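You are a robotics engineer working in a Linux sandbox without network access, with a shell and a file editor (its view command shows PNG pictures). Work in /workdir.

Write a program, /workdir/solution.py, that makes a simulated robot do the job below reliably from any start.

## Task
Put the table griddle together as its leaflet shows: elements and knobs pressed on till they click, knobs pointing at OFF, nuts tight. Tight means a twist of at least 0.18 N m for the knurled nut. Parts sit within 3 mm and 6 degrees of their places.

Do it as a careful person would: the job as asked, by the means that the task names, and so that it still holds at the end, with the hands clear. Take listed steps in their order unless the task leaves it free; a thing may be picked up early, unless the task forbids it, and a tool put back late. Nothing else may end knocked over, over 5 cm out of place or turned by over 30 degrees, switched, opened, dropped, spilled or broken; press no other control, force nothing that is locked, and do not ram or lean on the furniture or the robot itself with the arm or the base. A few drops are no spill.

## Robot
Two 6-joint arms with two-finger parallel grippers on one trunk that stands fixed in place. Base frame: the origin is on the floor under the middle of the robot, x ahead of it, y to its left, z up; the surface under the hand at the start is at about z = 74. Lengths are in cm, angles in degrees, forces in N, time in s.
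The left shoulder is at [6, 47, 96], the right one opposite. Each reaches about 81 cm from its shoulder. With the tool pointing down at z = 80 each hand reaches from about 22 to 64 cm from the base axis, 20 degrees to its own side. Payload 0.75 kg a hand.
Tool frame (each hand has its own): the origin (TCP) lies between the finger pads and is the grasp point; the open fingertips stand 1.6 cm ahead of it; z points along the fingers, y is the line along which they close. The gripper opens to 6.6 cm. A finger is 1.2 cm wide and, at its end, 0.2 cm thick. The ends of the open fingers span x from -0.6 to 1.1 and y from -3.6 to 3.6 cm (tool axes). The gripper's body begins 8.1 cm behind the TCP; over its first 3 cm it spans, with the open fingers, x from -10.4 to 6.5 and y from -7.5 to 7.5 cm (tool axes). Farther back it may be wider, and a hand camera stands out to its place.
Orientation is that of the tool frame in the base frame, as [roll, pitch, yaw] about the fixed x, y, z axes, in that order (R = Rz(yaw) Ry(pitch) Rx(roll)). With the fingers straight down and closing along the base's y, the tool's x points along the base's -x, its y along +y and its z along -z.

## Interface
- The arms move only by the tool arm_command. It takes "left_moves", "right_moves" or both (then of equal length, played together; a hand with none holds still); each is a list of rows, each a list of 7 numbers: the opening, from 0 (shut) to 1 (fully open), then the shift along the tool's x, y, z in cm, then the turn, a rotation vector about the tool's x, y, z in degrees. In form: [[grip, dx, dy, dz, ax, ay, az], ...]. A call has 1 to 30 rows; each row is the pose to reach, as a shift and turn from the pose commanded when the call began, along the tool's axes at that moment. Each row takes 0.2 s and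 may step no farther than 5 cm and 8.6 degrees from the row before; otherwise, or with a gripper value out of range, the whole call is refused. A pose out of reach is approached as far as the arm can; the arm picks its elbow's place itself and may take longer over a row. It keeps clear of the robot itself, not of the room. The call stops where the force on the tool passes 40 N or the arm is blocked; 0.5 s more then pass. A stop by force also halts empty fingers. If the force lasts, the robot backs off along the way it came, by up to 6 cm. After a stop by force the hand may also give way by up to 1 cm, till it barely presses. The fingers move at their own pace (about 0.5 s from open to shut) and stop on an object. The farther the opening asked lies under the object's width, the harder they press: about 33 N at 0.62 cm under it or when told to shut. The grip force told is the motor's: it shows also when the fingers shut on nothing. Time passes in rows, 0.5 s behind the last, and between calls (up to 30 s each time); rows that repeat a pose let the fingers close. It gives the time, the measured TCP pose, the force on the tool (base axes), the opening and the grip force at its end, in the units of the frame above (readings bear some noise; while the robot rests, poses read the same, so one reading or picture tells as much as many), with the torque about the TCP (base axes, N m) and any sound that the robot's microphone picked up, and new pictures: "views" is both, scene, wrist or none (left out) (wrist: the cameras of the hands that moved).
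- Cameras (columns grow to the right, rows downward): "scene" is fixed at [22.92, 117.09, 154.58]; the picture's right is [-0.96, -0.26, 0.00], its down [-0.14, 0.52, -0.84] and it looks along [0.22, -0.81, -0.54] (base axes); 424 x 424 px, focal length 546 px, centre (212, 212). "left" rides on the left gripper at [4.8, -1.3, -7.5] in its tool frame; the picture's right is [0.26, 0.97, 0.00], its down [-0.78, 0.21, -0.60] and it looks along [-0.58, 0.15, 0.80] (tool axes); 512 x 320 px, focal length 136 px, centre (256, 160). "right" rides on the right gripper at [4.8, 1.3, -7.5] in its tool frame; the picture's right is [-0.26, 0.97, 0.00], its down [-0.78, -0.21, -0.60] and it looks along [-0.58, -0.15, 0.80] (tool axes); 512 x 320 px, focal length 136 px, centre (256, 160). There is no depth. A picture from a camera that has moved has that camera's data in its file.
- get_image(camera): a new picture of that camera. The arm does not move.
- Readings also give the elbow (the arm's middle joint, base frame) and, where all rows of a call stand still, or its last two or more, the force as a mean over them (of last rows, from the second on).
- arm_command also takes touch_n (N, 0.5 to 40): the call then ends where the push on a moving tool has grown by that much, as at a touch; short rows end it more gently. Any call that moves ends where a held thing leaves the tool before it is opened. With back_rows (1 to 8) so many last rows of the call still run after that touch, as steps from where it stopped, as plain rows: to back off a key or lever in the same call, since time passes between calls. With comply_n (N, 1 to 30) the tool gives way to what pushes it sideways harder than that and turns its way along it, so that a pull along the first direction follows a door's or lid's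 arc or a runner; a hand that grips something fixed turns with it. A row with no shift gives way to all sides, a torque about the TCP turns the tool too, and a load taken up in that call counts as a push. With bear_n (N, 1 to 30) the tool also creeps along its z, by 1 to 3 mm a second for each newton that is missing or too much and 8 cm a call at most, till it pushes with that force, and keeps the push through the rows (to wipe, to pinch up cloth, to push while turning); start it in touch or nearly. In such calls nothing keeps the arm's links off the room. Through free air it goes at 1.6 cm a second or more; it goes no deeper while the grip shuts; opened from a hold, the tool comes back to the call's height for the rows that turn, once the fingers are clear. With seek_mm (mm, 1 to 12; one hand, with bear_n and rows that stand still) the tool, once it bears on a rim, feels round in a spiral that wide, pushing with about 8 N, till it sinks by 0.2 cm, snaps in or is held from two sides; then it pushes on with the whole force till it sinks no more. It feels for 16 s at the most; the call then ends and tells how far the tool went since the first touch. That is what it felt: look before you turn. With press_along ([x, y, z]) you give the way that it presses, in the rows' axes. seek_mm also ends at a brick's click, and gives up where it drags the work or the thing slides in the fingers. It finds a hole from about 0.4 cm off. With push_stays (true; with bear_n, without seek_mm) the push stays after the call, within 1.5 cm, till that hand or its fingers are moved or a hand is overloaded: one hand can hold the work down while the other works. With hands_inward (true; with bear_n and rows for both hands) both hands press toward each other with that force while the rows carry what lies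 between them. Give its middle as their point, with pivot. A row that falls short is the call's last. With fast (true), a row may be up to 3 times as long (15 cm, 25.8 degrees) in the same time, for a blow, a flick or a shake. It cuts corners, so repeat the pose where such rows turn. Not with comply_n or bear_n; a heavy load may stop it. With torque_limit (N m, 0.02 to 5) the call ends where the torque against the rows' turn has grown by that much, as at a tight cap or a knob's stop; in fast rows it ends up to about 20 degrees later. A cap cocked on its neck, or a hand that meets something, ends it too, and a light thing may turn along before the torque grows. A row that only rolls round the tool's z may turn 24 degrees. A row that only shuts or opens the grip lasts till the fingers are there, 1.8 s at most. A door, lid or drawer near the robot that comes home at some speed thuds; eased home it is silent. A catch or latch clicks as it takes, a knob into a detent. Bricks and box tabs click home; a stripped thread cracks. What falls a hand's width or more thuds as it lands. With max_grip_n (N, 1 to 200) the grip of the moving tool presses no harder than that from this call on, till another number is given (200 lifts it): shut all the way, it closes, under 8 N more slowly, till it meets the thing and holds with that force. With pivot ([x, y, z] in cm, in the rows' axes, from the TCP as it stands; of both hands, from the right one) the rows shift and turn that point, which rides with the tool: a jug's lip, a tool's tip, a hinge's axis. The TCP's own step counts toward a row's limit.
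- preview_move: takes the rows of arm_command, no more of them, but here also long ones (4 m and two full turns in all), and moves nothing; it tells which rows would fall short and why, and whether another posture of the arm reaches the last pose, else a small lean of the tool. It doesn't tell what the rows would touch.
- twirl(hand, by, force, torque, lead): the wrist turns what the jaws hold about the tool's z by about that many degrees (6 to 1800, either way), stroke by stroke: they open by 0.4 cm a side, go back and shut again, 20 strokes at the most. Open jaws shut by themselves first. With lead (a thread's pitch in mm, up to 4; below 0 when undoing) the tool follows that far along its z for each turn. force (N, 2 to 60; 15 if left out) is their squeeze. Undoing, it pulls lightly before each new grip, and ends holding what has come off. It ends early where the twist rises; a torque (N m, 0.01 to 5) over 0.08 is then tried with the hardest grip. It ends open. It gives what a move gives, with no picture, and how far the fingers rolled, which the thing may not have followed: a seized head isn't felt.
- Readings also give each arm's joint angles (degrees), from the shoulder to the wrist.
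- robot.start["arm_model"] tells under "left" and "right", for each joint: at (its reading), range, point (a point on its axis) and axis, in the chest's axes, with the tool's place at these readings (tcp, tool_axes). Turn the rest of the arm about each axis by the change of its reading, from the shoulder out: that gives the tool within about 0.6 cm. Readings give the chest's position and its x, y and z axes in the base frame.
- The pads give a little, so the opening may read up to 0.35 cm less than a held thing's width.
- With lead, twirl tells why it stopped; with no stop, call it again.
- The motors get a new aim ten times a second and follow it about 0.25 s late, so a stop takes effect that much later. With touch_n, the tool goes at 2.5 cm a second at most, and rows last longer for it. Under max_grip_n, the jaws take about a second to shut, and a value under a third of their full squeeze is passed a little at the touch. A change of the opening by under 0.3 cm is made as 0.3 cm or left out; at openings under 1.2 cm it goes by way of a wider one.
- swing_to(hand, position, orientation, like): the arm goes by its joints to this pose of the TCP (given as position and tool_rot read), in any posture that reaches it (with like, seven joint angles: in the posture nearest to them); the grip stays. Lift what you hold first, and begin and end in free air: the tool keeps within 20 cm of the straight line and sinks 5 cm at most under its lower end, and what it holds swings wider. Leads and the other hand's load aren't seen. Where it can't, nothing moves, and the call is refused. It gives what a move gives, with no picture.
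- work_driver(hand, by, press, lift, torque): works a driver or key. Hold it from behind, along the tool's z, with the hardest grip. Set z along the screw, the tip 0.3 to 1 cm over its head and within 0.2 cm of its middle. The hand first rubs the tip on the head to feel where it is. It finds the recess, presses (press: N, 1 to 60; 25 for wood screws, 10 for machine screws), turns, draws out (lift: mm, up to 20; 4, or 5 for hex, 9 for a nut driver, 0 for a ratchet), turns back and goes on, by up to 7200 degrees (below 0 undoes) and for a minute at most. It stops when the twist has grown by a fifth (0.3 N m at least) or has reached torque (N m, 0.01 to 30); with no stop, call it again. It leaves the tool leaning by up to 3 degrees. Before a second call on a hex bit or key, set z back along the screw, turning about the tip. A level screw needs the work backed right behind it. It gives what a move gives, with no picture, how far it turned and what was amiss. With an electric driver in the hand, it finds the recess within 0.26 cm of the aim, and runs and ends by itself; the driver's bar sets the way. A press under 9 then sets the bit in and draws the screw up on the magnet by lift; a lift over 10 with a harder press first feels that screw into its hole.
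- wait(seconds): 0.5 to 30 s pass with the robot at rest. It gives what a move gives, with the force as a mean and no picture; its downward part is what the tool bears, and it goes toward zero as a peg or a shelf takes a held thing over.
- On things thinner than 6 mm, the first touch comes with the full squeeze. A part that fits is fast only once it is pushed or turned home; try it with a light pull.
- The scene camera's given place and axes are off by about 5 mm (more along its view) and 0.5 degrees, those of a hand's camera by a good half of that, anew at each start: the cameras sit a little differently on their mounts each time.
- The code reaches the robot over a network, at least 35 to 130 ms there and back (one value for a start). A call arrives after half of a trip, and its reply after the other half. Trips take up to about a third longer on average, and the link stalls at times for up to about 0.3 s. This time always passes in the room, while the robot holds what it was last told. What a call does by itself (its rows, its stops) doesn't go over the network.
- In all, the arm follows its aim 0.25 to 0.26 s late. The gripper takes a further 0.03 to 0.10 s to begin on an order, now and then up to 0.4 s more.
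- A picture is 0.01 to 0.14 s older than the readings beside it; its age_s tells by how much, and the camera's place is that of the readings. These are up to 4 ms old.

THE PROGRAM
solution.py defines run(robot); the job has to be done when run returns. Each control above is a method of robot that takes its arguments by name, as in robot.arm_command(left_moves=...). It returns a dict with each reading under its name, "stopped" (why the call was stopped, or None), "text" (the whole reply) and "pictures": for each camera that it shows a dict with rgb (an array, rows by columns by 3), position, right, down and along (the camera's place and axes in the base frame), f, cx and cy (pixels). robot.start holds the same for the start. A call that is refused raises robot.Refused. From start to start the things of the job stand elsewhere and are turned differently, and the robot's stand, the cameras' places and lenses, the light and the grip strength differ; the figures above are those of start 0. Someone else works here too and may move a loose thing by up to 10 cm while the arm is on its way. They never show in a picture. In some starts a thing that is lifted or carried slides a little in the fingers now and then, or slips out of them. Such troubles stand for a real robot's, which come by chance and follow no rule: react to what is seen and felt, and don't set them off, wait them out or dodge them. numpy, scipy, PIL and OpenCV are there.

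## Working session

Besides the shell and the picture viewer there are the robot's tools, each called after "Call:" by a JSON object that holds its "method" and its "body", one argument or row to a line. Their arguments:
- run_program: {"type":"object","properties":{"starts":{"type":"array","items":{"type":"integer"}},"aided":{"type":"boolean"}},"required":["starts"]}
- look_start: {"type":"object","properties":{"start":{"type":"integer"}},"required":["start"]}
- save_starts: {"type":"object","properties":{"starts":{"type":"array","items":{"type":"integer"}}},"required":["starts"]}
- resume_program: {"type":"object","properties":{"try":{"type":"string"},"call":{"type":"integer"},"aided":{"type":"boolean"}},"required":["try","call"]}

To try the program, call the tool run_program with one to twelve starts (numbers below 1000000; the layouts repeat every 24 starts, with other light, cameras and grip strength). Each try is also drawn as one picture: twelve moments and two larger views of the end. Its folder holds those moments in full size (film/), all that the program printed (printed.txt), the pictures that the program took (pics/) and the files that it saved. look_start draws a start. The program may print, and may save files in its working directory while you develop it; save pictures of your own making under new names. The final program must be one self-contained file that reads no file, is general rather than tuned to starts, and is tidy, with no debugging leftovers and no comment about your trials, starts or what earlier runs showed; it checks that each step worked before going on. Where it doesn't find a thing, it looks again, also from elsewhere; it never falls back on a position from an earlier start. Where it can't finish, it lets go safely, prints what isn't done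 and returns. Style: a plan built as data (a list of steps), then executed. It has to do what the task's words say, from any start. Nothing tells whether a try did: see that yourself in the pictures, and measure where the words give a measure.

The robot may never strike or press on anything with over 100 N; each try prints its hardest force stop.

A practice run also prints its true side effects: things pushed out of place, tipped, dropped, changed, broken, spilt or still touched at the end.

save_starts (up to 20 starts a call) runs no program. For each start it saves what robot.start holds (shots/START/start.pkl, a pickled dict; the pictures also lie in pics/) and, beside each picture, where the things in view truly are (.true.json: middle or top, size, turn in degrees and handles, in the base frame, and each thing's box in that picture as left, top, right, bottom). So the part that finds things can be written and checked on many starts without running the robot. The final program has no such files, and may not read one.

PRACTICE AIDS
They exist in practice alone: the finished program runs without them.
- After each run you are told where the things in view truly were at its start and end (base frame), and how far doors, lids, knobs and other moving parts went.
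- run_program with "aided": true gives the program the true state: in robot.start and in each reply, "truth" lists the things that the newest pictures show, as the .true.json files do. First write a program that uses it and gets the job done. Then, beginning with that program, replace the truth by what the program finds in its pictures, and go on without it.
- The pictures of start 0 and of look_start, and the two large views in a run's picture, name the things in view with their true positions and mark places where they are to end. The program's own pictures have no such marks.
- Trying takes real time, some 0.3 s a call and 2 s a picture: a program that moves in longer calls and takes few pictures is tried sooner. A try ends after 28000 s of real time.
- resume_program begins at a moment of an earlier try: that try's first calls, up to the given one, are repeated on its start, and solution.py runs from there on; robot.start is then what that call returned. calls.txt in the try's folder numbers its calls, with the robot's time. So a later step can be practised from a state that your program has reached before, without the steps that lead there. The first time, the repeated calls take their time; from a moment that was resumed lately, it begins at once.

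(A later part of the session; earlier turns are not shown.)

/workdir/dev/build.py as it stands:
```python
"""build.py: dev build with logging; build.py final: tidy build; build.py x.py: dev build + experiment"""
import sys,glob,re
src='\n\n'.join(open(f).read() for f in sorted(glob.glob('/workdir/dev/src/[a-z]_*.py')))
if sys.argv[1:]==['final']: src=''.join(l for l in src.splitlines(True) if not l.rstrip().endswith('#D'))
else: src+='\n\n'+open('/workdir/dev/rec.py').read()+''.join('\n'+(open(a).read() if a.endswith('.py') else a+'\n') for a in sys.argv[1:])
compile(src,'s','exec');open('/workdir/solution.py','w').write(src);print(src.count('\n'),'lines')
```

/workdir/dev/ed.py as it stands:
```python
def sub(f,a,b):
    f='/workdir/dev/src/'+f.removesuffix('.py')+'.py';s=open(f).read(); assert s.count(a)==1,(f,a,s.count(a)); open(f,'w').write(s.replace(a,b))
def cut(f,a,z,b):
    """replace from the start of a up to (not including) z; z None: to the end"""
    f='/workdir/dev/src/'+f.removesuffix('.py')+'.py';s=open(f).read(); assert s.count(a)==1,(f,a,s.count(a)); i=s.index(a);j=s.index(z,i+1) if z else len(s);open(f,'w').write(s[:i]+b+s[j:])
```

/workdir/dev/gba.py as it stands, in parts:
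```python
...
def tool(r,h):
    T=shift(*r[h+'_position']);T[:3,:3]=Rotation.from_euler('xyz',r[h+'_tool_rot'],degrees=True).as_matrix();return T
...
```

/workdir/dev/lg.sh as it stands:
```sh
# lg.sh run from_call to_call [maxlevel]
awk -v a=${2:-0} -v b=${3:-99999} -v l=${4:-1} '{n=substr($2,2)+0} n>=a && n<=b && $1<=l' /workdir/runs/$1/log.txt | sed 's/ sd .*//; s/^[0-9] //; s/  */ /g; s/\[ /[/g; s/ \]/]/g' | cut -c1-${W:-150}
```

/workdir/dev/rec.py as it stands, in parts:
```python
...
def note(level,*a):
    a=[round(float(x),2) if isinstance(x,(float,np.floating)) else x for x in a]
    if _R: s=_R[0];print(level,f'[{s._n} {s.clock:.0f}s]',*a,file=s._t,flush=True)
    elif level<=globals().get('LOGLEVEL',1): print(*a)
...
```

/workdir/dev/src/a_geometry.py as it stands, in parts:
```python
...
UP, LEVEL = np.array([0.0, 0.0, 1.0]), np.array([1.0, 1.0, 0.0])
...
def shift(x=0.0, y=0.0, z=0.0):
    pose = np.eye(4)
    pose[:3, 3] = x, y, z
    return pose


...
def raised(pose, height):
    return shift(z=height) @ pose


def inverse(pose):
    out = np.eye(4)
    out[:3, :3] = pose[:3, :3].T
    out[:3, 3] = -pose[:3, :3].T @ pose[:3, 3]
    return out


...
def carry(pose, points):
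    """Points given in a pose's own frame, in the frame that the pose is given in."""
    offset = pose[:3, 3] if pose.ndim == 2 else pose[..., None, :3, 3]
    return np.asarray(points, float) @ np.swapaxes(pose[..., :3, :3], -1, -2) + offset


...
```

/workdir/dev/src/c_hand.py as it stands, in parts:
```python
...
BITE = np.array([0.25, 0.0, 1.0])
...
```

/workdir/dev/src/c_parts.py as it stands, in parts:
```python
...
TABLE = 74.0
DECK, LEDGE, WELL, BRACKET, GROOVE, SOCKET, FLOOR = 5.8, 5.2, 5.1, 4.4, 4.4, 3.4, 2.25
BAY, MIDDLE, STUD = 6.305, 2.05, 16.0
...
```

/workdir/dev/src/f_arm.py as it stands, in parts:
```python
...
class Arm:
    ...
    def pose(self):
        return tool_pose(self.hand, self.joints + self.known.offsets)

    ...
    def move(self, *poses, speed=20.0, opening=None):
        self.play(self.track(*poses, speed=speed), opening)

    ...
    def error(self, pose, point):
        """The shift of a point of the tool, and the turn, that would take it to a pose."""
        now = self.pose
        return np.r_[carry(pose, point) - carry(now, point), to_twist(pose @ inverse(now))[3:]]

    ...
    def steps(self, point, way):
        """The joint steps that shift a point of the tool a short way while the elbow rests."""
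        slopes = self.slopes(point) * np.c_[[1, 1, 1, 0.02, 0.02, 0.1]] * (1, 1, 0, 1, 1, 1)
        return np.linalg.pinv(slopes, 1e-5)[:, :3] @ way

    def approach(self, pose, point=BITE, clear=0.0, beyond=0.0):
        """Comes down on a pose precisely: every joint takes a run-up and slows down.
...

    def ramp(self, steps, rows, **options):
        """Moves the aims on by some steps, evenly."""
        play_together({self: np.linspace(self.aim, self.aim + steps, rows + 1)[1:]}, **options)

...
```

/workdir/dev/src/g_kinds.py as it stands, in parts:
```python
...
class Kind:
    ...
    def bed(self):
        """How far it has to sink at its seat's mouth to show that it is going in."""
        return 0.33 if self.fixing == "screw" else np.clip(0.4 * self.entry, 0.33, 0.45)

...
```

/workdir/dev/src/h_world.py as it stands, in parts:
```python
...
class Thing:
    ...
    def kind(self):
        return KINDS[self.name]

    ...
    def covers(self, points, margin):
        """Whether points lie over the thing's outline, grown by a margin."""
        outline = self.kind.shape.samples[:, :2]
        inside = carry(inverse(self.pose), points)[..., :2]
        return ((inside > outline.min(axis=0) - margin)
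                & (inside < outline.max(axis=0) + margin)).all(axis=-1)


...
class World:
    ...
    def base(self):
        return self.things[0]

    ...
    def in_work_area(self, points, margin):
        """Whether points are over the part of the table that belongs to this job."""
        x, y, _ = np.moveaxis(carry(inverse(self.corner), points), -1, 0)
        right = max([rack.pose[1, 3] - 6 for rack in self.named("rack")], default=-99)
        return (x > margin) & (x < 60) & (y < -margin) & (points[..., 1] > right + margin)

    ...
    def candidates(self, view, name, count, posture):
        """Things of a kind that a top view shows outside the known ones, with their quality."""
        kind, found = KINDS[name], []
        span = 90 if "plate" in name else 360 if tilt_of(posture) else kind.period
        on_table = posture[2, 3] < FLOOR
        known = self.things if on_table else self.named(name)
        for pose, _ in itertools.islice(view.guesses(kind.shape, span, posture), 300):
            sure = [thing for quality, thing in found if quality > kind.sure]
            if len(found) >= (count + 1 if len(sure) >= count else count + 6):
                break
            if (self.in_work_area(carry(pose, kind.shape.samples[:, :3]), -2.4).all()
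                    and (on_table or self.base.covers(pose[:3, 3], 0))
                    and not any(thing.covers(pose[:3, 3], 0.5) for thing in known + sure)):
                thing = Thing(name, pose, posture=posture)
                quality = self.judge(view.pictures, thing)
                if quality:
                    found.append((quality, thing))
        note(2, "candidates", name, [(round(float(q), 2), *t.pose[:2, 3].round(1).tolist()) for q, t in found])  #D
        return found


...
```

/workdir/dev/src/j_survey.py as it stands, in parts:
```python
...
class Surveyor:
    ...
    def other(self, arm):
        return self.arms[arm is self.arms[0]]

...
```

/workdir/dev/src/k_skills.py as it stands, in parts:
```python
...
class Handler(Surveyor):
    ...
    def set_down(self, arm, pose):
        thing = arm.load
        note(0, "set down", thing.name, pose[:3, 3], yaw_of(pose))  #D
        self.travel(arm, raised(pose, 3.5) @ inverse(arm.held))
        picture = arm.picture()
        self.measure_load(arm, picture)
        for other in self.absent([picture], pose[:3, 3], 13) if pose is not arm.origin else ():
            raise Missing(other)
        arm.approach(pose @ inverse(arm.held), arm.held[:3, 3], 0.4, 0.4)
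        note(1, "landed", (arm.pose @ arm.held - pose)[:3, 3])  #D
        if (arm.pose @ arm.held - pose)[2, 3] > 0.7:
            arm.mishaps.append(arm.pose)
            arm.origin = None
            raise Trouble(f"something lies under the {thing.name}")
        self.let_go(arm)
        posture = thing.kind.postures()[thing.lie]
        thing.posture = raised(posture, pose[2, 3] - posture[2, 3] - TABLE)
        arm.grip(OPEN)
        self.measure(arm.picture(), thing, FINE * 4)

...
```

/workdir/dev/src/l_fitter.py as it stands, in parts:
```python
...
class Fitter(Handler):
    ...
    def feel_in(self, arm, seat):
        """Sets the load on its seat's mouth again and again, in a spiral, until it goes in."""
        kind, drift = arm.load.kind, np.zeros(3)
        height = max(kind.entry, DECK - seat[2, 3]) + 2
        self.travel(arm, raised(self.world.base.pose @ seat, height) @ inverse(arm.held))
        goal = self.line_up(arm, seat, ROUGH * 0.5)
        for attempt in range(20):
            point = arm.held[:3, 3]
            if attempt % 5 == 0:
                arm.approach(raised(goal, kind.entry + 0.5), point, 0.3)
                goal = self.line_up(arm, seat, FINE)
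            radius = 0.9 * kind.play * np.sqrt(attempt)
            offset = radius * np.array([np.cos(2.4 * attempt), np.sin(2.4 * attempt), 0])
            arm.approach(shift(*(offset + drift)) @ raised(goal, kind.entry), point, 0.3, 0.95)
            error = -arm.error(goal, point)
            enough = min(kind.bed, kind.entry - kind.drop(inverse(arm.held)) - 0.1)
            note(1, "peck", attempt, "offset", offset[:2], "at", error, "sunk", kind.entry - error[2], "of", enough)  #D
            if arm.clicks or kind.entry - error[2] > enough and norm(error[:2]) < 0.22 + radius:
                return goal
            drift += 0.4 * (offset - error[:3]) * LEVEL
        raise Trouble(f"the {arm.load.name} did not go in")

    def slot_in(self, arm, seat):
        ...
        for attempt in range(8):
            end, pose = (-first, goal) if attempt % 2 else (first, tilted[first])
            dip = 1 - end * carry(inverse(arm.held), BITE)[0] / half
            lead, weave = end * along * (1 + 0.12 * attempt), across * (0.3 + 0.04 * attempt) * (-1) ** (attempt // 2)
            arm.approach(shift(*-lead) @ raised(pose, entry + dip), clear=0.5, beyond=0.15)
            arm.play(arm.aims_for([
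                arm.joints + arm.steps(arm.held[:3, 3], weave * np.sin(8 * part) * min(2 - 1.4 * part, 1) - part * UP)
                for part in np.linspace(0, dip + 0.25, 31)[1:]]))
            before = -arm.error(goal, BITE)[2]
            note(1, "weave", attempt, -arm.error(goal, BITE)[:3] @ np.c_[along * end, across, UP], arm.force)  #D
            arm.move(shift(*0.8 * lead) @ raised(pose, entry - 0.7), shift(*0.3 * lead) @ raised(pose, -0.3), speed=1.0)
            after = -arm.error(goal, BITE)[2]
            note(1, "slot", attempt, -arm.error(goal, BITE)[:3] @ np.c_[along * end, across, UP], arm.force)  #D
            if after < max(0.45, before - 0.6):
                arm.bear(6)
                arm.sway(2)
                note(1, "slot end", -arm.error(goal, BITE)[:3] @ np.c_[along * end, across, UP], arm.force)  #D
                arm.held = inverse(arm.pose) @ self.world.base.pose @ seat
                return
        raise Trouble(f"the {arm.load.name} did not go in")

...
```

```bash
cd /workdir/dev; for r in 45 46; do W=100 sh lg.sh 028_start$r 0 9999 1 | grep "weave\|slot\|CHECK.*guard" | cut -d']' -f2- ; done; cat > e1.py <<'EOF'
from ed import *
sub('c_parts','5.8, 5.2, 5.1, 4.4','5.8, 5.2, 4.4, 4.4')
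sub('g_kinds','np.clip(0.4 * self.entry, 0.33, 0.45)','min(0.7 * self.entry, 0.62)')
sub('l_fitter','enough = min(kind.bed, kind','enough = min(max(kind.bed - 0.02 * attempt, 0.33), kind')
sub('l_fitter','''            before = -arm.error(goal, BITE)[2]
''','')
sub('l_fitter','''            arm.move(shift(*0.8 * lead) @ raised(pose, entry - 0.7), shift(*0.3 * lead) @ raised(pose, -0.3), speed=1.0)
            after = -arm.error(goal, BITE)[2]
''','''            arm.move(*(shift(*part * lead) @ raised(pose, entry - 0.35) for part in (-0.8, 1.2)), speed=1.2)
            note(1, "slid", attempt, -arm.error(goal, BITE)[:3] @ np.c_[along * end, across, UP], arm.force)  #D
            arm.move(shift(*0.6 * lead) @ raised(pose, entry - 0.9), raised(pose, -0.25), speed=1.2)
''')
sub('l_fitter','if after < max(0.45, before - 0.6):','if -arm.error(goal, BITE)[2] < 0.35 + 0.08 * attempt:')
sub('f_arm','''    def ramp(self''','''    def land(self, pose, point):
        """Comes down short of a pose, and goes on in small steps until something bears the tool."""
        self.approach(raised(pose, 0.35), point, 0.3, 0.05)
        start = self.error(pose, point)[2]
        for way in np.arange(0.1, 1.2, 0.1):
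            self.ramp(self.steps(point, -0.1 * UP), 1)
            note(3, "land", way, self.error(pose, point)[2] - start, self.force)  #D
            if self.error(pose, point)[2] - start < way - 0.13:
                return

    def ramp(self''')
sub('k_skills','arm.approach(pose @ inverse(arm.held), arm.held[:3, 3], 0.4, 0.4)','arm.land(pose @ inverse(arm.held), arm.held[:3, 3])')
sub('h_world','''            if (self.in_work_area(carry(pose, kind.shape.samples[:, :3]), -2.4).all()
                    and (on_table or self.base.covers(pose[:3, 3], 0))
                    and not any(thing.covers(pose[:3, 3], 0.5) for thing in known + sure)):
                thing = Thing(name, pose, posture=posture)
''','''            thing = Thing(name, pose, posture=posture)
            if (self.in_work_area(carry(pose, kind.shape.samples[:, :3]), -2.4).all()
                    and (on_table or self.base.covers(thing.middle, 0))
                    and not any(other.covers(thing.middle, 0.5) for other in known + sure)):
''')
EOF
python e1.py; python build.py
```

```text
 weave 0 [-0.78 0.03 0.85] [1.1 3.9 0.6]
 slot 0 [0.14 -0.02 0.31] [-3.3 -8.1 4.4]
 slot end [-0.01 0.06 0.16] [1.6 -2.4 6.3]
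 CHECK short guard seated 0.83 astray 0.86 share 0.69 [0.02 0.09 -0.19] [-1.97 -1.03 -0.0
 weave 0 [-0.77 -0.04 0.6] [-2.3 -0.8 3.9]
 slot 0 [0.37 0.08 0.44] [-10.3 -6.3 17.8]
 slot end [0.28 -0.1 0.1] [6.9 3.7 8.5]
 CHECK short guard seated 0.77 astray 0.76 share 0.7 [-0.07 -0.09 0.13] [1. 0.25 -0.06] T
 weave 0 [-0.7 -0.01 0.73] [-4.8 -4. 0.9]
 slot 0 [-0.34 0.12 0.18] [-5.9 -3.7 1.7]
 slot end [-0.46 0.14 -0.16] [8.4 7.5 9.6]
 CHECK long guard seated 0.48 astray 0.5 share 0.49 [-0.02 0.45 1.04] [-5.63 -0.89 -0.28]
 weave 0 [-0.74 -0.02 1.] [-4.2 -6.8 2.2]
 slot 0 [0.03 0.09 0.86] [-5. -10.1 7.9]
 weave 1 [-1.1 -0.01 1.23] [2.3 4.4 3.6]
 slot 1 [0.46 0.09 0.42] [3.5 9.9 3.3]
 slot end [0.11 0.09 0.16] [1.1 5.9 7.9]
 CHECK short guard seated 0.8 astray 0.82 share 0.53 [-0.02 -0.08 0.05] [1.41 0.26 -0.06]
 weave 0 [-1.02 0.01 0.86] [-1.9 -1.2 1.]
 slot 0 [0.14 0.05 0.63] [-8.6 -6.1 17.1]
 weave 1 [-1.16 -0. 1.11] [-1.9 -1.1 5.7]
 slot 1 [0.44 0.08 0.53] [0.5 0.1 6.5]
 weave 2 [-1.27 0.09 1.15] [-6.4 -5.4 6.9]
 slot 2 [0.18 -0.07 0.07] [-1.6 -2.2 5.9]
 slot end [0.13 -0.08 -0.03] [0.4 -0.4 10.5]
 CHECK short guard seated 0.82 astray 0.83 share 0.69 [-0.09 -0.1 0.05] [1.72 0.45 0.02] 
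 weave 0 [-1.03 0.03 0.9] [-7.8 -6.7 -1.4]
 slot 0 [-0.25 0.14 0.22] [-3.1 -3.1 2.9]
 slot end [-0.28 0.21 0.06] [1.8 3.3 5.9]
 CHECK long guard seated 0.62 astray 0.57 share 0.49 [0.04 0.47 1.05] [-5.53 0.41 -0.41] 
2514 lines
```

Call:
{"method": "run_program", "body": {
  "starts": [48,49,50,51]
}}

```text
start 48: the program ran to its end; ended at 1311 s after 725 calls; force stops 2, the hardest at 44 N; side effects: tg pin block was pushed out of place; picture: runs/029_start48/film.png
truly, at the start (base frame, cm): griddle base middle [54.6, 4.5, 77.5], turned -93.0 degrees; long splash guard middle [44.6, -33.0, 77.7], turned 0.0 degrees; grease cup middle [34.1, -10.6, 75.4], turned -49.0 degrees; ceramic rest middle [60.4, -23.4, 74.6], turned -99.0 degrees; ribbed plate middle [40.1, 30.3, 75.3], turned -90.0 degrees; lock pin middle [30.9, -19.2, 75.5], turned -19.0 degrees; side handle middle [36.7, 42.8, 74.7], turned 61.0 degrees; short splash guard middle [36.9, -36.2, 77.7], turned 0.0 degrees; ceramic rest middle [67.7, -20.9, 74.6], turned 11.0 degrees; flat plate middle [54.3, 34.0, 75.3], turned -88.0 degrees; lock pin middle [39.9, 2.9, 75.5], turned -13.0 degrees; side handle middle [78.0, 41.7, 74.7], turned 113.0 degrees; short splash guard middle [52.3, -36.2, 77.7], turned 0.0 degrees; heating element middle [39.1, -22.0, 74.7], turned -90.0 degrees; knurled nut middle [64.1, 40.1, 74.6], turned -107.0 degrees; heating element middle [51.3, -24.0, 74.7], turned -97.0 degrees
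truly, at the end (base frame, cm): griddle base middle [44.5, -1.4, 77.5], turned -60.0 degrees; long splash guard middle [44.6, -33.0, 77.7], turned 0.0 degrees; grease cup middle [34.1, -10.6, 75.4], turned -49.0 degrees; ceramic rest middle [39.9, 3.3, 76.8], turned -60.0 degrees; ribbed plate middle [40.1, 30.3, 75.3], turned -90.0 degrees; lock pin middle [30.9, -19.2, 75.5], turned -19.0 degrees; side handle middle [36.7, 42.8, 74.7], turned 61.0 degrees; short splash guard middle [36.9, -36.2, 77.7], turned 0.0 degrees; ceramic rest middle [46.3, -7.7, 76.8], turned 120.0 degrees; flat plate middle [54.3, 34.0, 75.3], turned -88.0 degrees; lock pin middle [31.1, 22.6, 75.5], turned 126.0 degrees; side handle middle [78.0, 41.7, 74.7], turned 113.0 degrees; heating element middle [54.1, -18.1, 74.7], turned -78.0 degrees; knurled nut middle [64.1, 40.1, 74.6], turned -107.0 degrees; heating element middle [42.5, 4.8, 78.1], turned -60.0 degrees; knurled nut middle [74.6, 35.1, 74.6], turned 6.0 degrees
Trying again: the heating element did not click
Trying again: the heating element did not click
Trying again: the heating element did not click
Trying again: the heating element did not click
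Trying again: the heating element did not click
Trying again: the heating element did not click
Trying again: the heating element did not click
Trying again: the heating element did not click
Trying again: the arm stopped (stopped in row 21 (right hand): the force on the tool passed its limit at 43 N (the readings are from after the stop); the commanded pose is now the measured one)
Trying again: the hand does not get to its place
Trying again: the arm stopped (stopped in row 22 (right hand): the force on the tool passed its limit at 44 N (the readings are from after the stop); the commanded pose is now the measured one)
Trying again: the hand does not get to its place
Trying again: the arm stopped (stopped in row 8 (right hand): the held thing left the tool; the commanded pose is now the measured one)
Trying again: the fingers missed the heating element
Trying again: the fingers missed the heating element
Trying again: the fingers missed the heating element
Stopped, because it did not work in several tries. Not done: fit a heating element; draw the base within reach; fit a ribbed plate; fit a flat plate; fit a lock pin; fit a lock pin; fit a side handle; fit a side handle; fit a knurled nut; fit a knurled nut; fit a short guard; fit a short guard; fit a long guard; fit a grease cup; fit a knob; fit a knob; fit a knob; push the base back; put the pin block back

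start 49: the program ran to its end; ended at 2199 s after 1150 calls; force stops 0; side effects: tg pin block was pushed out of place; picture: runs/029_start49/film.png
truly, at the start (base frame, cm): griddle base middle [54.1, 1.5, 77.5], turned 92.0 degrees; long splash guard middle [46.4, -37.5, 77.7], turned 0.0 degrees; grease cup middle [39.4, -8.8, 75.4], turned 108.0 degrees; ceramic rest middle [69.2, -37.9, 74.6], turned -3.0 degrees; ribbed plate middle [33.0, 26.5, 75.3], turned -94.0 degrees; lock pin middle [30.8, -18.2, 75.5], turned 145.0 degrees; side handle middle [34.2, 37.8, 74.7], turned 84.0 degrees; short splash guard middle [38.7, -40.6, 77.7], turned 0.0 degrees; ceramic rest middle [63.3, -28.2, 74.6], turned -63.0 degrees; flat plate middle [47.9, 27.7, 75.3], turned -90.0 degrees; lock pin middle [28.3, 16.5, 75.5], turned 101.0 degrees; side handle middle [47.2, 40.6, 74.7], turned -84.0 degrees; short splash guard middle [54.1, -40.7, 77.7], turned 0.0 degrees; heating element middle [31.6, -27.1, 74.7], turned -84.0 degrees; knurled nut middle [55.6, 37.9, 74.6], turned -85.0 degrees; heating element middle [50.4, -27.8, 74.7], turned -55.0 degrees
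truly, at the end (base frame, cm): griddle base middle [38.4, -5.4, 77.5], turned 119.0 degrees; long splash guard middle [46.4, -37.5, 77.7], turned 0.0 degrees; grease cup middle [58.5, -22.4, 75.4], turned -147.0 degrees; ribbed plate middle [39.5, -12.2, 80.2], turned 119.0 degrees; lock pin middle [28.7, -3.6, 79.7], turned -99.0 degrees; side handle middle [28.8, 7.5, 79.1], turned -60.0 degrees; short splash guard middle [38.7, -40.6, 77.7], turned 0.0 degrees; flat plate middle [33.6, -0.9, 80.5], turned 119.0 degrees; lock pin middle [34.6, -13.9, 81.1], turned -142.0 degrees; side handle middle [44.5, -20.3, 79.1], turned 119.0 degrees; short splash guard middle [54.1, -40.7, 77.7], turned 0.0 degrees; knurled nut middle [44.5, -20.3, 81.0], turned 3.0 degrees; knurled nut middle [64.6, 33.8, 74.6], turned 49.0 degrees; control knob middle [61.0, 38.9, 75.2], turned 158.0 degrees; control knob middle [58.6, -29.5, 75.2], turned 154.0 degrees; control knob middle [40.7, -29.5, 75.2], turned 135.0 degrees
Trying again: the grease cup is not seen where it should be
Trying again: the lock pin sticks above its seat
Trying again: the lock pin sticks above its seat
Trying again: the lock pin sticks above its seat
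Trying again: the lock pin sticks above its seat
Trying again: the lock pin did not go in
Trying again: the lock pin sticks above its seat
Trying again: the lock pin is not seen where it should be
Trying again: the lock pin is not seen where it should be
Stopped, because the nut does not get tight. Not done: fit a knurled nut; fit a knurled nut; fit a short guard; fit a short guard; fit a long guard; fit a grease cup; fit a knob; fit a knob; fit a knob; push the base back; put the pin block back

start 50: the program ran to its end; ended at 1876 s after 978 calls; force stops 0; side effects: none; picture: runs/029_start50/film.png
truly, at the start (base frame, cm): griddle base middle [53.0, -0.5, 77.5], turned -86.0 degrees; long splash guard middle [44.0, -37.9, 77.7], turned 1.0 degrees; grease cup middle [30.2, -17.5, 75.4], turned 128.0 degrees; ceramic rest middle [62.5, -24.4, 74.6], turned 140.0 degrees; ribbed plate middle [33.5, 25.6, 75.3], turned -84.0 degrees; lock pin middle [37.6, -22.6, 75.5], turned 143.0 degrees; side handle middle [32.1, 39.6, 74.7], turned -122.0 degrees; short splash guard middle [36.4, -41.3, 77.7], turned 1.0 degrees; ceramic rest middle [75.0, -30.2, 74.6], turned 141.0 degrees; flat plate middle [50.6, 27.8, 75.3], turned -86.0 degrees; lock pin middle [37.1, 7.8, 75.5], turned 47.0 degrees; side handle middle [46.5, 37.6, 74.7], turned -91.0 degrees; short splash guard middle [51.8, -41.0, 77.7], turned 1.0 degrees; heating element middle [29.9, -27.4, 74.7], turned 0.0 degrees; knurled nut middle [57.8, 41.6, 74.6], turned 160.0 degrees; heating element middle [47.3, -29.2, 74.7], turned -98.0 degrees
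truly, at the end (base frame, cm): griddle base middle [52.5, -0.9, 77.5], turned -87.0 degrees; long splash guard middle [61.8, -0.5, 81.5], turned 93.0 degrees; grease cup middle [45.9, -11.2, 79.8], turned 93.0 degrees; ribbed plate middle [54.2, 5.5, 80.5], turned -87.0 degrees; lock pin middle [60.3, -6.8, 79.7], turned -166.0 degrees; short splash guard middle [53.8, 12.4, 81.5], turned -177.0 degrees; flat plate middle [54.8, -7.1, 80.5], turned -87.0 degrees; lock pin middle [59.7, 5.7, 79.7], turned 63.0 degrees; side handle middle [53.7, 15.1, 79.1], turned -87.0 degrees; short splash guard middle [55.2, -14.1, 81.5], turned 3.0 degrees; knurled nut middle [53.8, 15.2, 80.4], turned 68.0 degrees; control knob middle [44.5, 8.2, 81.2], turned -87.0 degrees; control knob middle [45.1, -3.4, 81.2], turned -87.0 degrees; bun top middle [31.5, -48.6, 75.6], turned 90.0 degrees; bun base middle [31.5, -57.0, 75.2], turned 90.0 degrees; bun top middle [39.8, -48.6, 75.6], turned 140.0 degrees
Trying again: the knob is not seen where it should be
Trying again: the grease cup does not sit right
Trying again: the arm stopped (stopped in row 4 (right hand): the held thing left the tool; the commanded pose is now the measured one)

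start 51: the program ran to its end; ended at 2079 s after 1084 calls; force stops 0; side effects: none; picture: runs/029_start51/film.png
truly, at the start (base frame, cm): griddle base middle [54.7, -11.6, 77.5], turned 90.0 degrees; long splash guard middle [40.1, -45.5, 77.7], turned -4.0 degrees; grease cup middle [34.0, -26.7, 75.4], turned -61.0 degrees; ceramic rest middle [64.4, -32.5, 74.6], turned 17.0 degrees; ribbed plate middle [37.8, 16.2, 75.3], turned -167.0 degrees; lock pin middle [36.3, 0.6, 75.5], turned -153.0 degrees; side handle middle [36.4, 28.3, 74.7], turned -94.0 degrees; short splash guard middle [32.2, -48.1, 77.7], turned -4.0 degrees; ceramic rest middle [72.0, -41.3, 74.6], turned 84.0 degrees; flat plate middle [53.8, 15.9, 75.3], turned 180.0 degrees; lock pin middle [27.1, -1.4, 75.5], turned -99.0 degrees; side handle middle [48.4, 28.9, 74.7], turned 78.0 degrees; short splash guard middle [47.5, -49.3, 77.7], turned -4.0 degrees; heating element middle [32.7, -36.4, 74.7], turned -90.0 degrees; knurled nut middle [67.6, 31.8, 74.6], turned 43.0 degrees; heating element middle [45.5, -36.4, 74.7], turned -90.0 degrees
truly, at the end (base frame, cm): griddle base middle [41.8, -8.3, 77.5], turned 116.0 degrees; long splash guard middle [33.8, -12.1, 81.5], turned 116.0 degrees; grease cup middle [43.7, 3.8, 79.8], turned -64.0 degrees; ribbed plate middle [42.7, -14.8, 80.5], turned 116.0 degrees; side handle middle [46.9, -23.5, 79.1], turned 116.0 degrees; short splash guard middle [34.2, 2.7, 81.5], turned 26.0 degrees; flat plate middle [37.2, -3.5, 80.5], turned 116.0 degrees; side handle middle [33.0, 5.2, 79.1], turned 116.0 degrees; short splash guard middle [45.8, -21.4, 81.5], turned 26.0 degrees; knurled nut middle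 [33.0, 5.3, 80.4], turned 56.0 degrees; knurled nut middle [46.9, -23.6, 80.4], turned 28.0 degrees; control knob middle [52.8, -13.5, 81.2], turned 115.0 degrees; control knob middle [50.2, -8.3, 81.2], turned 116.0 degrees; control knob middle [47.7, -3.1, 81.2], turned 116.0 degrees; bun top middle [31.5, -58.6, 75.6], turned 90.0 degrees; guard rack middle [39.9, -47.0, 75.1], turned -94.0 degrees
Trying again: the arm stopped (stopped in row 4 (left hand): the arm was blocked (hand on something outside); the commanded pose is now the measured one)
Trying again: the arm stopped (stopped in row 4 (left hand): the arm was blocked (hand on something outside); the commanded pose is now the measured one)
Trying again: the arm stopped (stopped in row 4 (left hand): the arm was blocked (hand on something outside); the commanded pose is now the measured one)
The base did not slide all the way back.
```

```bash
cd /workdir/dev; wc -l src/*; ls /workdir/runs | tail -20; cat lg.sh
```

```text
   100 src/a_geometry.py
   110 src/b_shape.py
    66 src/c_hand.py
   159 src/c_parts.py
   329 src/d_vision.py
   111 src/e_kinematics.py
   256 src/f_arm.py
   117 src/g_kinds.py
   175 src/h_world.py
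   171 src/i_planner.py
   220 src/j_survey.py
   233 src/k_skills.py
   348 src/l_fitter.py
    47 src/m_plan.py
  2442 total
025_start26
025_start40
025_start42
025_start43
026_start44
026_start45
026_start46
026_start47
027_start44
027_start45
027_start46
027_start47
028_start44
028_start45
028_start46
028_start47
029_start48
029_start49
029_start50
029_start51
# lg.sh run from_call to_call [maxlevel]
awk -v a=${2:-0} -v b=${3:-99999} -v l=${4:-1} '{n=substr($2,2)+0} n>=a && n<=b && $1<=l' /workdir/runs/$1/log.txt | sed 's/ sd .*//; s/^[0-9] //; s/  */ /g; s/\[ /[/g; s/ \]/]/g' | cut -c1-${W:-150}
```

```bash
cd /workdir/dev; cat src/f_arm.py src/g_kinds.py
```

```text
# --------------------------------------------------------------------------------------
# The arms. Poses are where the tool truly is; aims are the joint angles it is told.
# --------------------------------------------------------------------------------------

ROW_CM, ROW_DEGREES, ROW_ROLL, ROWS_PER_CALL = 4.8, 8.3, 23.0, 30
ROLL = np.eye(6)[5]
STIFFNESS = np.array([105.0, 460.0, 395.0, 135.0, 80.0, 18.0])  # N cm for each degree

# Friction leaves each joint about this far from its aim after it moved up or down its range.
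# The arm's weight adds a sag that grows as it reaches out.
LAGS = np.array([(-0.13, 0.08, 0.13, -0.12, -0.3, -0.13), (0.13, 1.6, 0.6, 0.17, 0.08, 0.13)])
SAG = np.array([0.0, 0.6, 0.34, 0.0, 0.0, 0.0])
RUN_UP = np.array([0.3, 0.0, 0.6, 0.4, 0.3, 0.4])


class Trouble(Exception):
    """A step did not work out as planned."""


class Missing(Trouble):
    """A thing is not seen where it was."""

    def __init__(self, thing):
        super().__init__(f"the {thing.name} is not seen where it should be")
        self.thing = thing


class Impasse(Trouble):
    """Trying again would not help."""


class Arm:
    def __init__(self, robot, hand):
        self.robot, self.hand = robot, hand
        self.side = 1 if hand == "left" else -1
        self.friction = LAGS.copy()
        self.mishaps = []
        self.opening = OPEN
        self.load = self.held = self.gripped = self.origin = None
        self.clicks = 0
        self.read(robot.start)
        self.aim, self.aim_known = self.joints, False
        picture = Picture(robot.start["pictures"][hand])
        self.known = Calibration(hand, inverse(tool_pose(hand, self.joints)) @ picture.pose)

    def read(self, reply):
        pose = shift(*reply[self.hand + "_position"])
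        pose[:3, :3] = Rotation.from_euler("xyz", reply[self.hand + "_tool_rot"], True).as_matrix()
        self.joints = joints_for(self.hand, pose)
        self.width = reply[self.hand + "_grip_width"]
        self.clicks += "snap" in reply["text"] or "click" in reply["text"]
        self.force = np.array(reply[self.hand + "_contact_force"])  #D

    @property
    def pose(self):
        return tool_pose(self.hand, self.joints + self.known.offsets)

    @property
    def lags(self):
        return self.lags_at(self.joints)

    def lags_at(self, joints):
        return self.friction + SAG * max(joints[1] / 60, 0) ** 3

    def joints_at(self, poses):
        return joints_for(self.hand, poses) - self.known.offsets

    def margin(self, poses):
        return joint_margin(self.joints_at(poses))

    def picture(self, masked=True):
        picture = Picture(self.robot.get_image(camera=self.hand)["pictures"][self.hand])
        picture.hand, picture.joints = self.hand, self.joints
        picture.pose = self.known.camera(self.joints)
        if masked:
            picture.covered = finger_mask(picture, self.known.mount, self.width)
        picture.n = self.robot._n  #D
        return picture

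    def lose_aim(self):
        """Rows count from the last aim. After a stop, that is only known roughly."""
        self.aim = np.clip(self.joints - self.lags.mean(axis=0), JOINT_LOW, JOINT_HIGH)
        self.aim_known = False

    def fix_aim(self):
        """In free air, sets the aim anew."""
        if not self.aim_known:
            pose = tool_pose(self.hand, self.aim)
            like = np.insert(self.aim * (-self.side, 1, 1, -self.side, 1, -self.side), 2, 0)
            angles = Rotation.from_matrix(pose[:3, :3]).as_euler("xyz", degrees=True)
            try:
                self.read(self.robot.swing_to(hand=self.hand, position=pose[:3, 3].tolist(),
                                              orientation=angles.tolist(), like=like.tolist()))
            except self.robot.Refused:
                return
            self.aim_known = True

    def line(self, start, end, speed):
        """Joint readings, a row apart, that take the tool straight from one to another."""
        first, last = tool_pose(self.hand, start), tool_pose(self.hand, end)
        swing = norm((jacobian(self.hand, (start + end) / 2) @ (end - start))[3:])
        rows = int(max(norm((last - first)[:3, 3]) / (0.2 * speed), swing / 7.5)) + 1
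        steps = np.r_[0.4, np.ones(rows - 1), 0.5, 0.15] if rows > 2 else np.ones(rows)
        path = []
        for part in np.cumsum(steps) / steps.sum():
            between = start + part * (end - start)
            pose = tool_pose(self.hand, between)
            pose[:3, 3] = (first + part * (last - first))[:3, 3]
            joints = between + wrap(joints_for(self.hand, pose) - between)
            path.append(np.clip(joints, JOINT_LOW, JOINT_HIGH))
        return path

    def aims_for(self, path, least=0.02):
        """The aims that draw the joints along a path in spite of their friction."""
        aims, aim, reached = [], self.aim, self.joints
        for joints in path:
            moves = np.abs(joints - reached) > least
            aim = np.where(moves, joints - np.where(joints > reached, *self.lags_at(joints)), aim)
            reached = np.where(moves, joints, reached)
            aims.append(aim)
        return aims

    def track(self, *poses, speed=20.0):
        """The aims that go straight from pose to pose through free air."""
        path = [self.joints]
        for pose in poses:
            path += self.line(path[-1], self.joints_at(pose), speed)
        return self.aims_for(path[1:] + path[-1:])

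    def move(self, *poses, speed=20.0, opening=None):
        self.play(self.track(*poses, speed=speed), opening)

    def glide(self, poses, speed):
        """Goes along closely spaced poses, speeding up and slowing down gently."""
        poses = np.array([self.pose, *poses])
        steps = [to_twist(inverse(a) @ b) for a, b in zip(poses, poses[1:])]
        rows = np.cumsum([0] + [max(norm(step[:3]) / (0.2 * speed), norm(step[3:]) / 7, 1e-6) for step in steps])
        paces = np.r_[0.25, 0.5, 0.75, np.ones(max(int(rows[-1]) - 2, 0)), 0.75, 0.5, 0.25, 0]
        times = np.cumsum(paces) / paces.sum() * rows[-1]
        self.play(self.aims_for(np.array([np.interp(times, rows, joint) for joint in self.joints_at(poses).T]).T))

    def play(self, aims, opening=None):
        if opening is not None:
            self.opening = opening
        play_together({self: aims})

    def grip(self, opening):
        self.play([self.aim] * 2, opening)

    def slopes(self, point):
        """How a point of the tool shifts, and the tool turns, for one degree of each joint."""
        slopes = adjoint(shift(*-point)) @ jacobian(self.hand, self.joints + self.known.offsets)
        return np.kron(np.eye(2), self.pose[:3, :3]) @ slopes

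    def error(self, pose, point):
        """The shift of a point of the tool, and the turn, that would take it to a pose."""
        now = self.pose
        return np.r_[carry(pose, point) - carry(now, point), to_twist(pose @ inverse(now))[3:]]

    def strain(self, force, point=BITE):
        """How far the aims must lie beyond the joints to put a force on a point of the tool."""
        return self.slopes(point)[:3].T @ force / RAD / STIFFNESS

    def steps(self, point, way):
        """The joint steps that shift a point of the tool a short way while the elbow rests."""
        slopes = self.slopes(point) * np.c_[[1, 1, 1, 0.02, 0.02, 0.1]] * (1, 1, 0, 1, 1, 1)
        return np.linalg.pinv(slopes, 1e-5)[:, :3] @ way

    def approach(self, pose, point=BITE, clear=0.0, beyond=0.0):
        """Comes down on a pose precisely: every joint takes a run-up and slows down.

        Over the last clear cm the way is straight down. Beyond is for feeling what lies there.
        """
        goal, down = self.joints_at(pose), self.steps(point, -UP)
        ways = np.where(down < -0.02, -1, 1)
        path = [self.joints - down * max(clear + 0.6 + self.error(pose, point)[2], 0)]
        for left in (1, 1, 0.65, 0.4, 0.2, 0.07, 0):
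            path.append(goal - down * (clear + 0.7 * left) - ways * RUN_UP * left)
        for left in np.linspace(1, 0, int(np.ceil((clear + beyond) / 0.22)) + 1)[1:]:
            path.append(goal + down * (beyond - (clear + beyond) * left ** 1.4))
        self.play(self.aims_for(path, 1e-6))
        if not beyond:
            slot = (ways < 0) * 1, range(6)
            self.friction[slot] += 0.3 * np.clip(self.joints - self.aim - self.lags[slot], -0.3, 0.3)
        note(3, "approach", self.error(pose, point), "lag", self.joints - self.aim, "F", self.force)  #D

    def arrive(self, pose, clear):
        """Approaches a pose, and again if the first time leaves the fingers off their place."""
        drift = np.zeros(3)
        for _ in range(3):
            self.approach(shift(*drift) @ pose, clear=clear)
            error = self.error(pose, BITE)[:3]
            if norm(error) > 1.0:
                raise Trouble("the hand does not get to its place")
            if norm(error * (0.5, 0.5, 1)) < 0.17:
                return
            drift += 0.4 * error

    def land(self, pose, point):
        """Comes down short of a pose, and goes on in small steps until something bears the tool."""
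        self.approach(raised(pose, 0.35), point, 0.3, 0.05)
        start = self.error(pose, point)[2]
        for way in np.arange(0.1, 1.2, 0.1):
            self.ramp(self.steps(point, -0.1 * UP), 1)
            note(3, "land", way, self.error(pose, point)[2] - start, self.force)  #D
            if self.error(pose, point)[2] - start < way - 0.13:
                return

    def ramp(self, steps, rows, **options):
        """Moves the aims on by some steps, evenly."""
        play_together({self: np.linspace(self.aim, self.aim + steps, rows + 1)[1:]}, **options)

    def relax(self):
        """Stops pushing."""
        self.ramp(self.joints - self.lags.mean(axis=0) - self.aim, 2)

    def bear(self, force, point=BITE):
        """Presses down with about this force on what the tool touches."""
        strain = self.strain(-force * UP, point)
        self.ramp(self.joints + strain - np.where(strain > 0, *self.lags) - self.aim, 4)

    def sway(self, force):
        """Leans to all sides in turn, and twists a little to and fro."""
        angles = np.arange(12) * np.pi / 3
        self.play([self.aim + self.strain(force * np.array([np.cos(angle), np.sin(angle), 0]))
                   + ROLL * 0.7 * force * np.sin(angle / 2) for angle in angles] + [self.aim])


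def play_together(tracks, **options):
    """Sends aims for one arm or both. Rows too long for one step are split."""
    arms, rows = list(tracks), [np.array([arm.aim for arm in tracks])]
    for row in range(max(map(len, tracks.values()))):
        ahead = [np.clip([track[min(row, len(track) - 1)] for track in tracks.values()],
                         JOINT_LOW - 0.6, JOINT_HIGH + 0.6)]
        while ahead:
            steps = [to_twist(inverse(tool_pose(arm.hand, old)) @ tool_pose(arm.hand, new))
                     for arm, old, new in zip(arms, rows[-1], ahead[-1])]
            if all(norm(step[:3]) < ROW_CM and norm(step[3:]) < (ROW_DEGREES if norm(step[:5]) > 1e-6 else ROW_ROLL)
                   for step in steps):
                rows.append(ahead.pop())
            else:
                ahead.append((rows[-1] + ahead[-1]) / 2)
    for first in range(1, len(rows), ROWS_PER_CALL):
        batch, moves = np.array(rows[first:first + ROWS_PER_CALL]), {}
        for arm, aims in zip(arms, np.swapaxes(batch, 0, 1)):
            back, grip = inverse(tool_pose(arm.hand, arm.aim)), min(arm.opening / OPEN, 1.0)
            moves[arm.hand + "_moves"] = [
                np.r_[grip, to_twist(back @ tool_pose(arm.hand, aim))].tolist() for aim in aims]
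        reply = arms[0].robot.arm_command(**moves, **options)
        for arm, aim in zip(arms, batch[-1]):
            arm.read(reply)
            arm.aim = aim
            if reply["stopped"] or f"{arm.hand} hand out of reach" in reply["text"]:
                arm.lose_aim()
        if reply["stopped"]:
            raise Trouble(f"the arm stopped ({reply['stopped']})")
# --------------------------------------------------------------------------------------
# The kinds of things: how each is recognised, gripped and fitted.
# --------------------------------------------------------------------------------------

ANY = (-9, 9)


@dataclass
class Grip:
    """The tool's pose in a thing's frame. A skewed grip turns the thing square as it closes."""
    pose: np.ndarray
    width: float
    cost: float = 0.0
    skew: float = 0.0
    up: np.ndarray = field(default_factory=UP.copy)

    def square(self):
        point = carry(self.pose, BITE)
        return Grip(shift(*point) @ turn(*-self.skew * self.up) @ shift(*-point) @ self.pose, self.width)

    @property
    def opening(self):
        angle = abs(self.skew) * RAD
        return min(self.width / np.cos(angle) + 2.2 * np.tan(angle) + 1.3, OPEN)


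@dataclass(eq=False)
class Kind:
    shape: Shape
    period: float = 360.0       # the turn after which it looks the same; 0 if it is round
    sure: float = 0.55          # a fit of this quality leaves no doubt
    tints: tuple = (ANY,) * 3   # the ranges of its tint
    bites: tuple = ()           # x, y, height of the fingertips, yaw, width, cost
    lean: float = 48.0          # how far the tool may lean in a grip
    entry: float = 0.0          # how far above its seat it first meets the base
    play: float = 0.08          # how far off it may be and still go in
    rim: float = 0.0            # how far above its seat the fingertips have to stay
    fixing: str = "lay"         # lay, slot, click or screw
    bulk: float = 1.0           # how hard it is to find a spot to set it down
    toppled: tuple = ()         # the postures in which it may lie after a fall, with their bites

    @property
    def bed(self):
        """How far it has to sink at its seat's mouth to show that it is going in."""
        return 0.33 if self.fixing == "screw" else min(0.7 * self.entry, 0.62)

    def yaws(self):
        return np.arange(0, 360, self.period or 20)

    def drop(self, grip_pose):
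        """How far above its seat the fingers have to let go of it."""
        return max(self.rim - carry(grip_pose, TIPS)[:, 2].min(), 0)

    def postures(self):
        return [np.eye(4)] + [posture for posture, _ in self.toppled]

    def grips(self, skews=(0,), posture=0):
        """The grips for one of its postures."""
        grips, is_round = [], not self.period and not posture
        for (x, y, height, yaw, width, cost), side, lean, skew in itertools.product(
                self.toppled[posture - 1][1] if posture else self.bites, self.yaws() if is_round else (0, 180),
                np.arange(-self.lean, self.lean + 1, 6), (0,) if is_round else skews):
            bite = BITE * (0.2 if self.fixing == "screw" else 1, 1, 1)
            pose = flat_pose(x, y, 0, yaw + side + skew) @ turn(y=lean) @ DOWN @ shift(*-bite)
            pose = inverse(self.postures()[posture]) @ raised(pose, height - carry(pose, TIPS)[:, 2].min())
            grips.append(Grip(pose, width, cost + (lean / 24) ** 2 + abs(skew) / 6, skew, self.postures()[posture][2, :3]))
        return grips


def rest_shape():
    shape = slab_shape(3.5, 0.7, 1.17, step=0.2)
    shape.samples[shape.samples[:, 2] > 1.16, 7] = LIT
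    return shape


def plate_kind(ribbed):
    return Kind(plate_shape(ribbed), 360, 0.58, ((-9, -0.1), ANY, ANY),
                [(0, -5.69, 0.95, 0, 0.6, 0)], 42, DECK - LEDGE, bulk=6)


def guard_kind(half):
    return Kind(guard_shape(half), 180, 0.5, lean=36, entry=DECK - GROOVE, fixing="slot", bulk=20,
                bites=[(x, 0, 4.6, 0, 0.27, abs(x) / 4) for x in (0, -3, 3)])


KINDS = {
    "base": Kind(base_shape()),
    "leaflet": Kind(leaflet_shape(), bulk=20),
    "rack": Kind(rack_shape(), 360, 0.47, bulk=20),
    "flat plate": plate_kind(False),
    "ribbed plate": plate_kind(True),
    "heating element": Kind(element_shape(), 360, 0.62, ((-9, 0), ANY, ANY),
                            [(0, 0.1, 0.45, 90, 3.6, 0)], 42, 0.65, 0.06, fixing="click", bulk=6),
    "side handle": Kind(slab_shape(1.7, 4.8, 1.4, DARK, (-3.2, 0, 3.2)), 180, 0.56,
                        ((-9, -0.2), (0.12, 9), ANY),
                        [(0, y, 0.75, 90, 3.4, abs(y)) for y in (0, -2.5, 2.5)], 48, 2.5, 0.06, 1.45),
    "grease cup": Kind(cup_shape(), 180, 0.56, ((-9, -0.2), ANY, ANY),
                       [(0, 0, 1.75, 0, 3.4, 0), (0, 0, 1.75, 90, 5.2, 0.5)], 42, DECK - WELL),
    "pin block": Kind(slab_shape(1.38, 3.2, 2.1, EITHER, (-2, 2), DARK), 180, 0.6,
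                      ((-0.4, 0.5), (0.1, 9), (0.15, 9)),
                      [(0, y, 0.9, 90, 2.76, abs(y) / 2) for y in (0, -1.5, 1.5)]),
    "ceramic rest": Kind(rest_shape(), 180, 0.6, ((0.12, 9), (-0.12, 0.12), (-0.15, 0.15)),
                         [(x, 0, 0.55, 0, 1.4, abs(x) / 2) for x in (0, -2, 2)], 48, 0.6, 0.12, 0.62, bulk=1.5),
    "knob": Kind(knob_shape(), 360, 0.53, ((-9, -0.3), ANY, ANY),
                 [(0, 0, 1.2, 90, 0.9, 0), (0, 0, 1.2, 0, 3.13, 0.7)], 42, 0.9, 0.06, fixing="click"),
    "lock pin": Kind(pin_shape(), 0, 0.57, (ANY, ANY, (0.2, 9)),
                     [(0, 0, 2.05, 0, 1.56, 0)], 48, 1.7, rim=1.75,
                     toppled=[(shift(-2.6, 0, 0.78) @ turn(y=90), [(0, 0, 0.2, 0, 1.56, 0)])]),
    "knurled nut": Kind(nut_shape(), 0, 0.52, (ANY, (-0.2, 0.2), (-0.25, 0.25)),
                        [(0, 0, 0.35, 0, 2.54, 0)], 48, 1.1, 0.06, fixing="screw"),
    "short guard": guard_kind(6.0),
    "long guard": guard_kind(12.5),
}

# What the table holds besides the base and the guards in their rack; one plate is ribbed.
INVENTORY = {"rack": 1, "flat plate": 2, "heating element": 2, "side handle": 2, "grease cup": 1,
             "pin block": 1, "ceramic rest": 2, "knob": 3, "lock pin": 2, "knurled nut": 2}
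```

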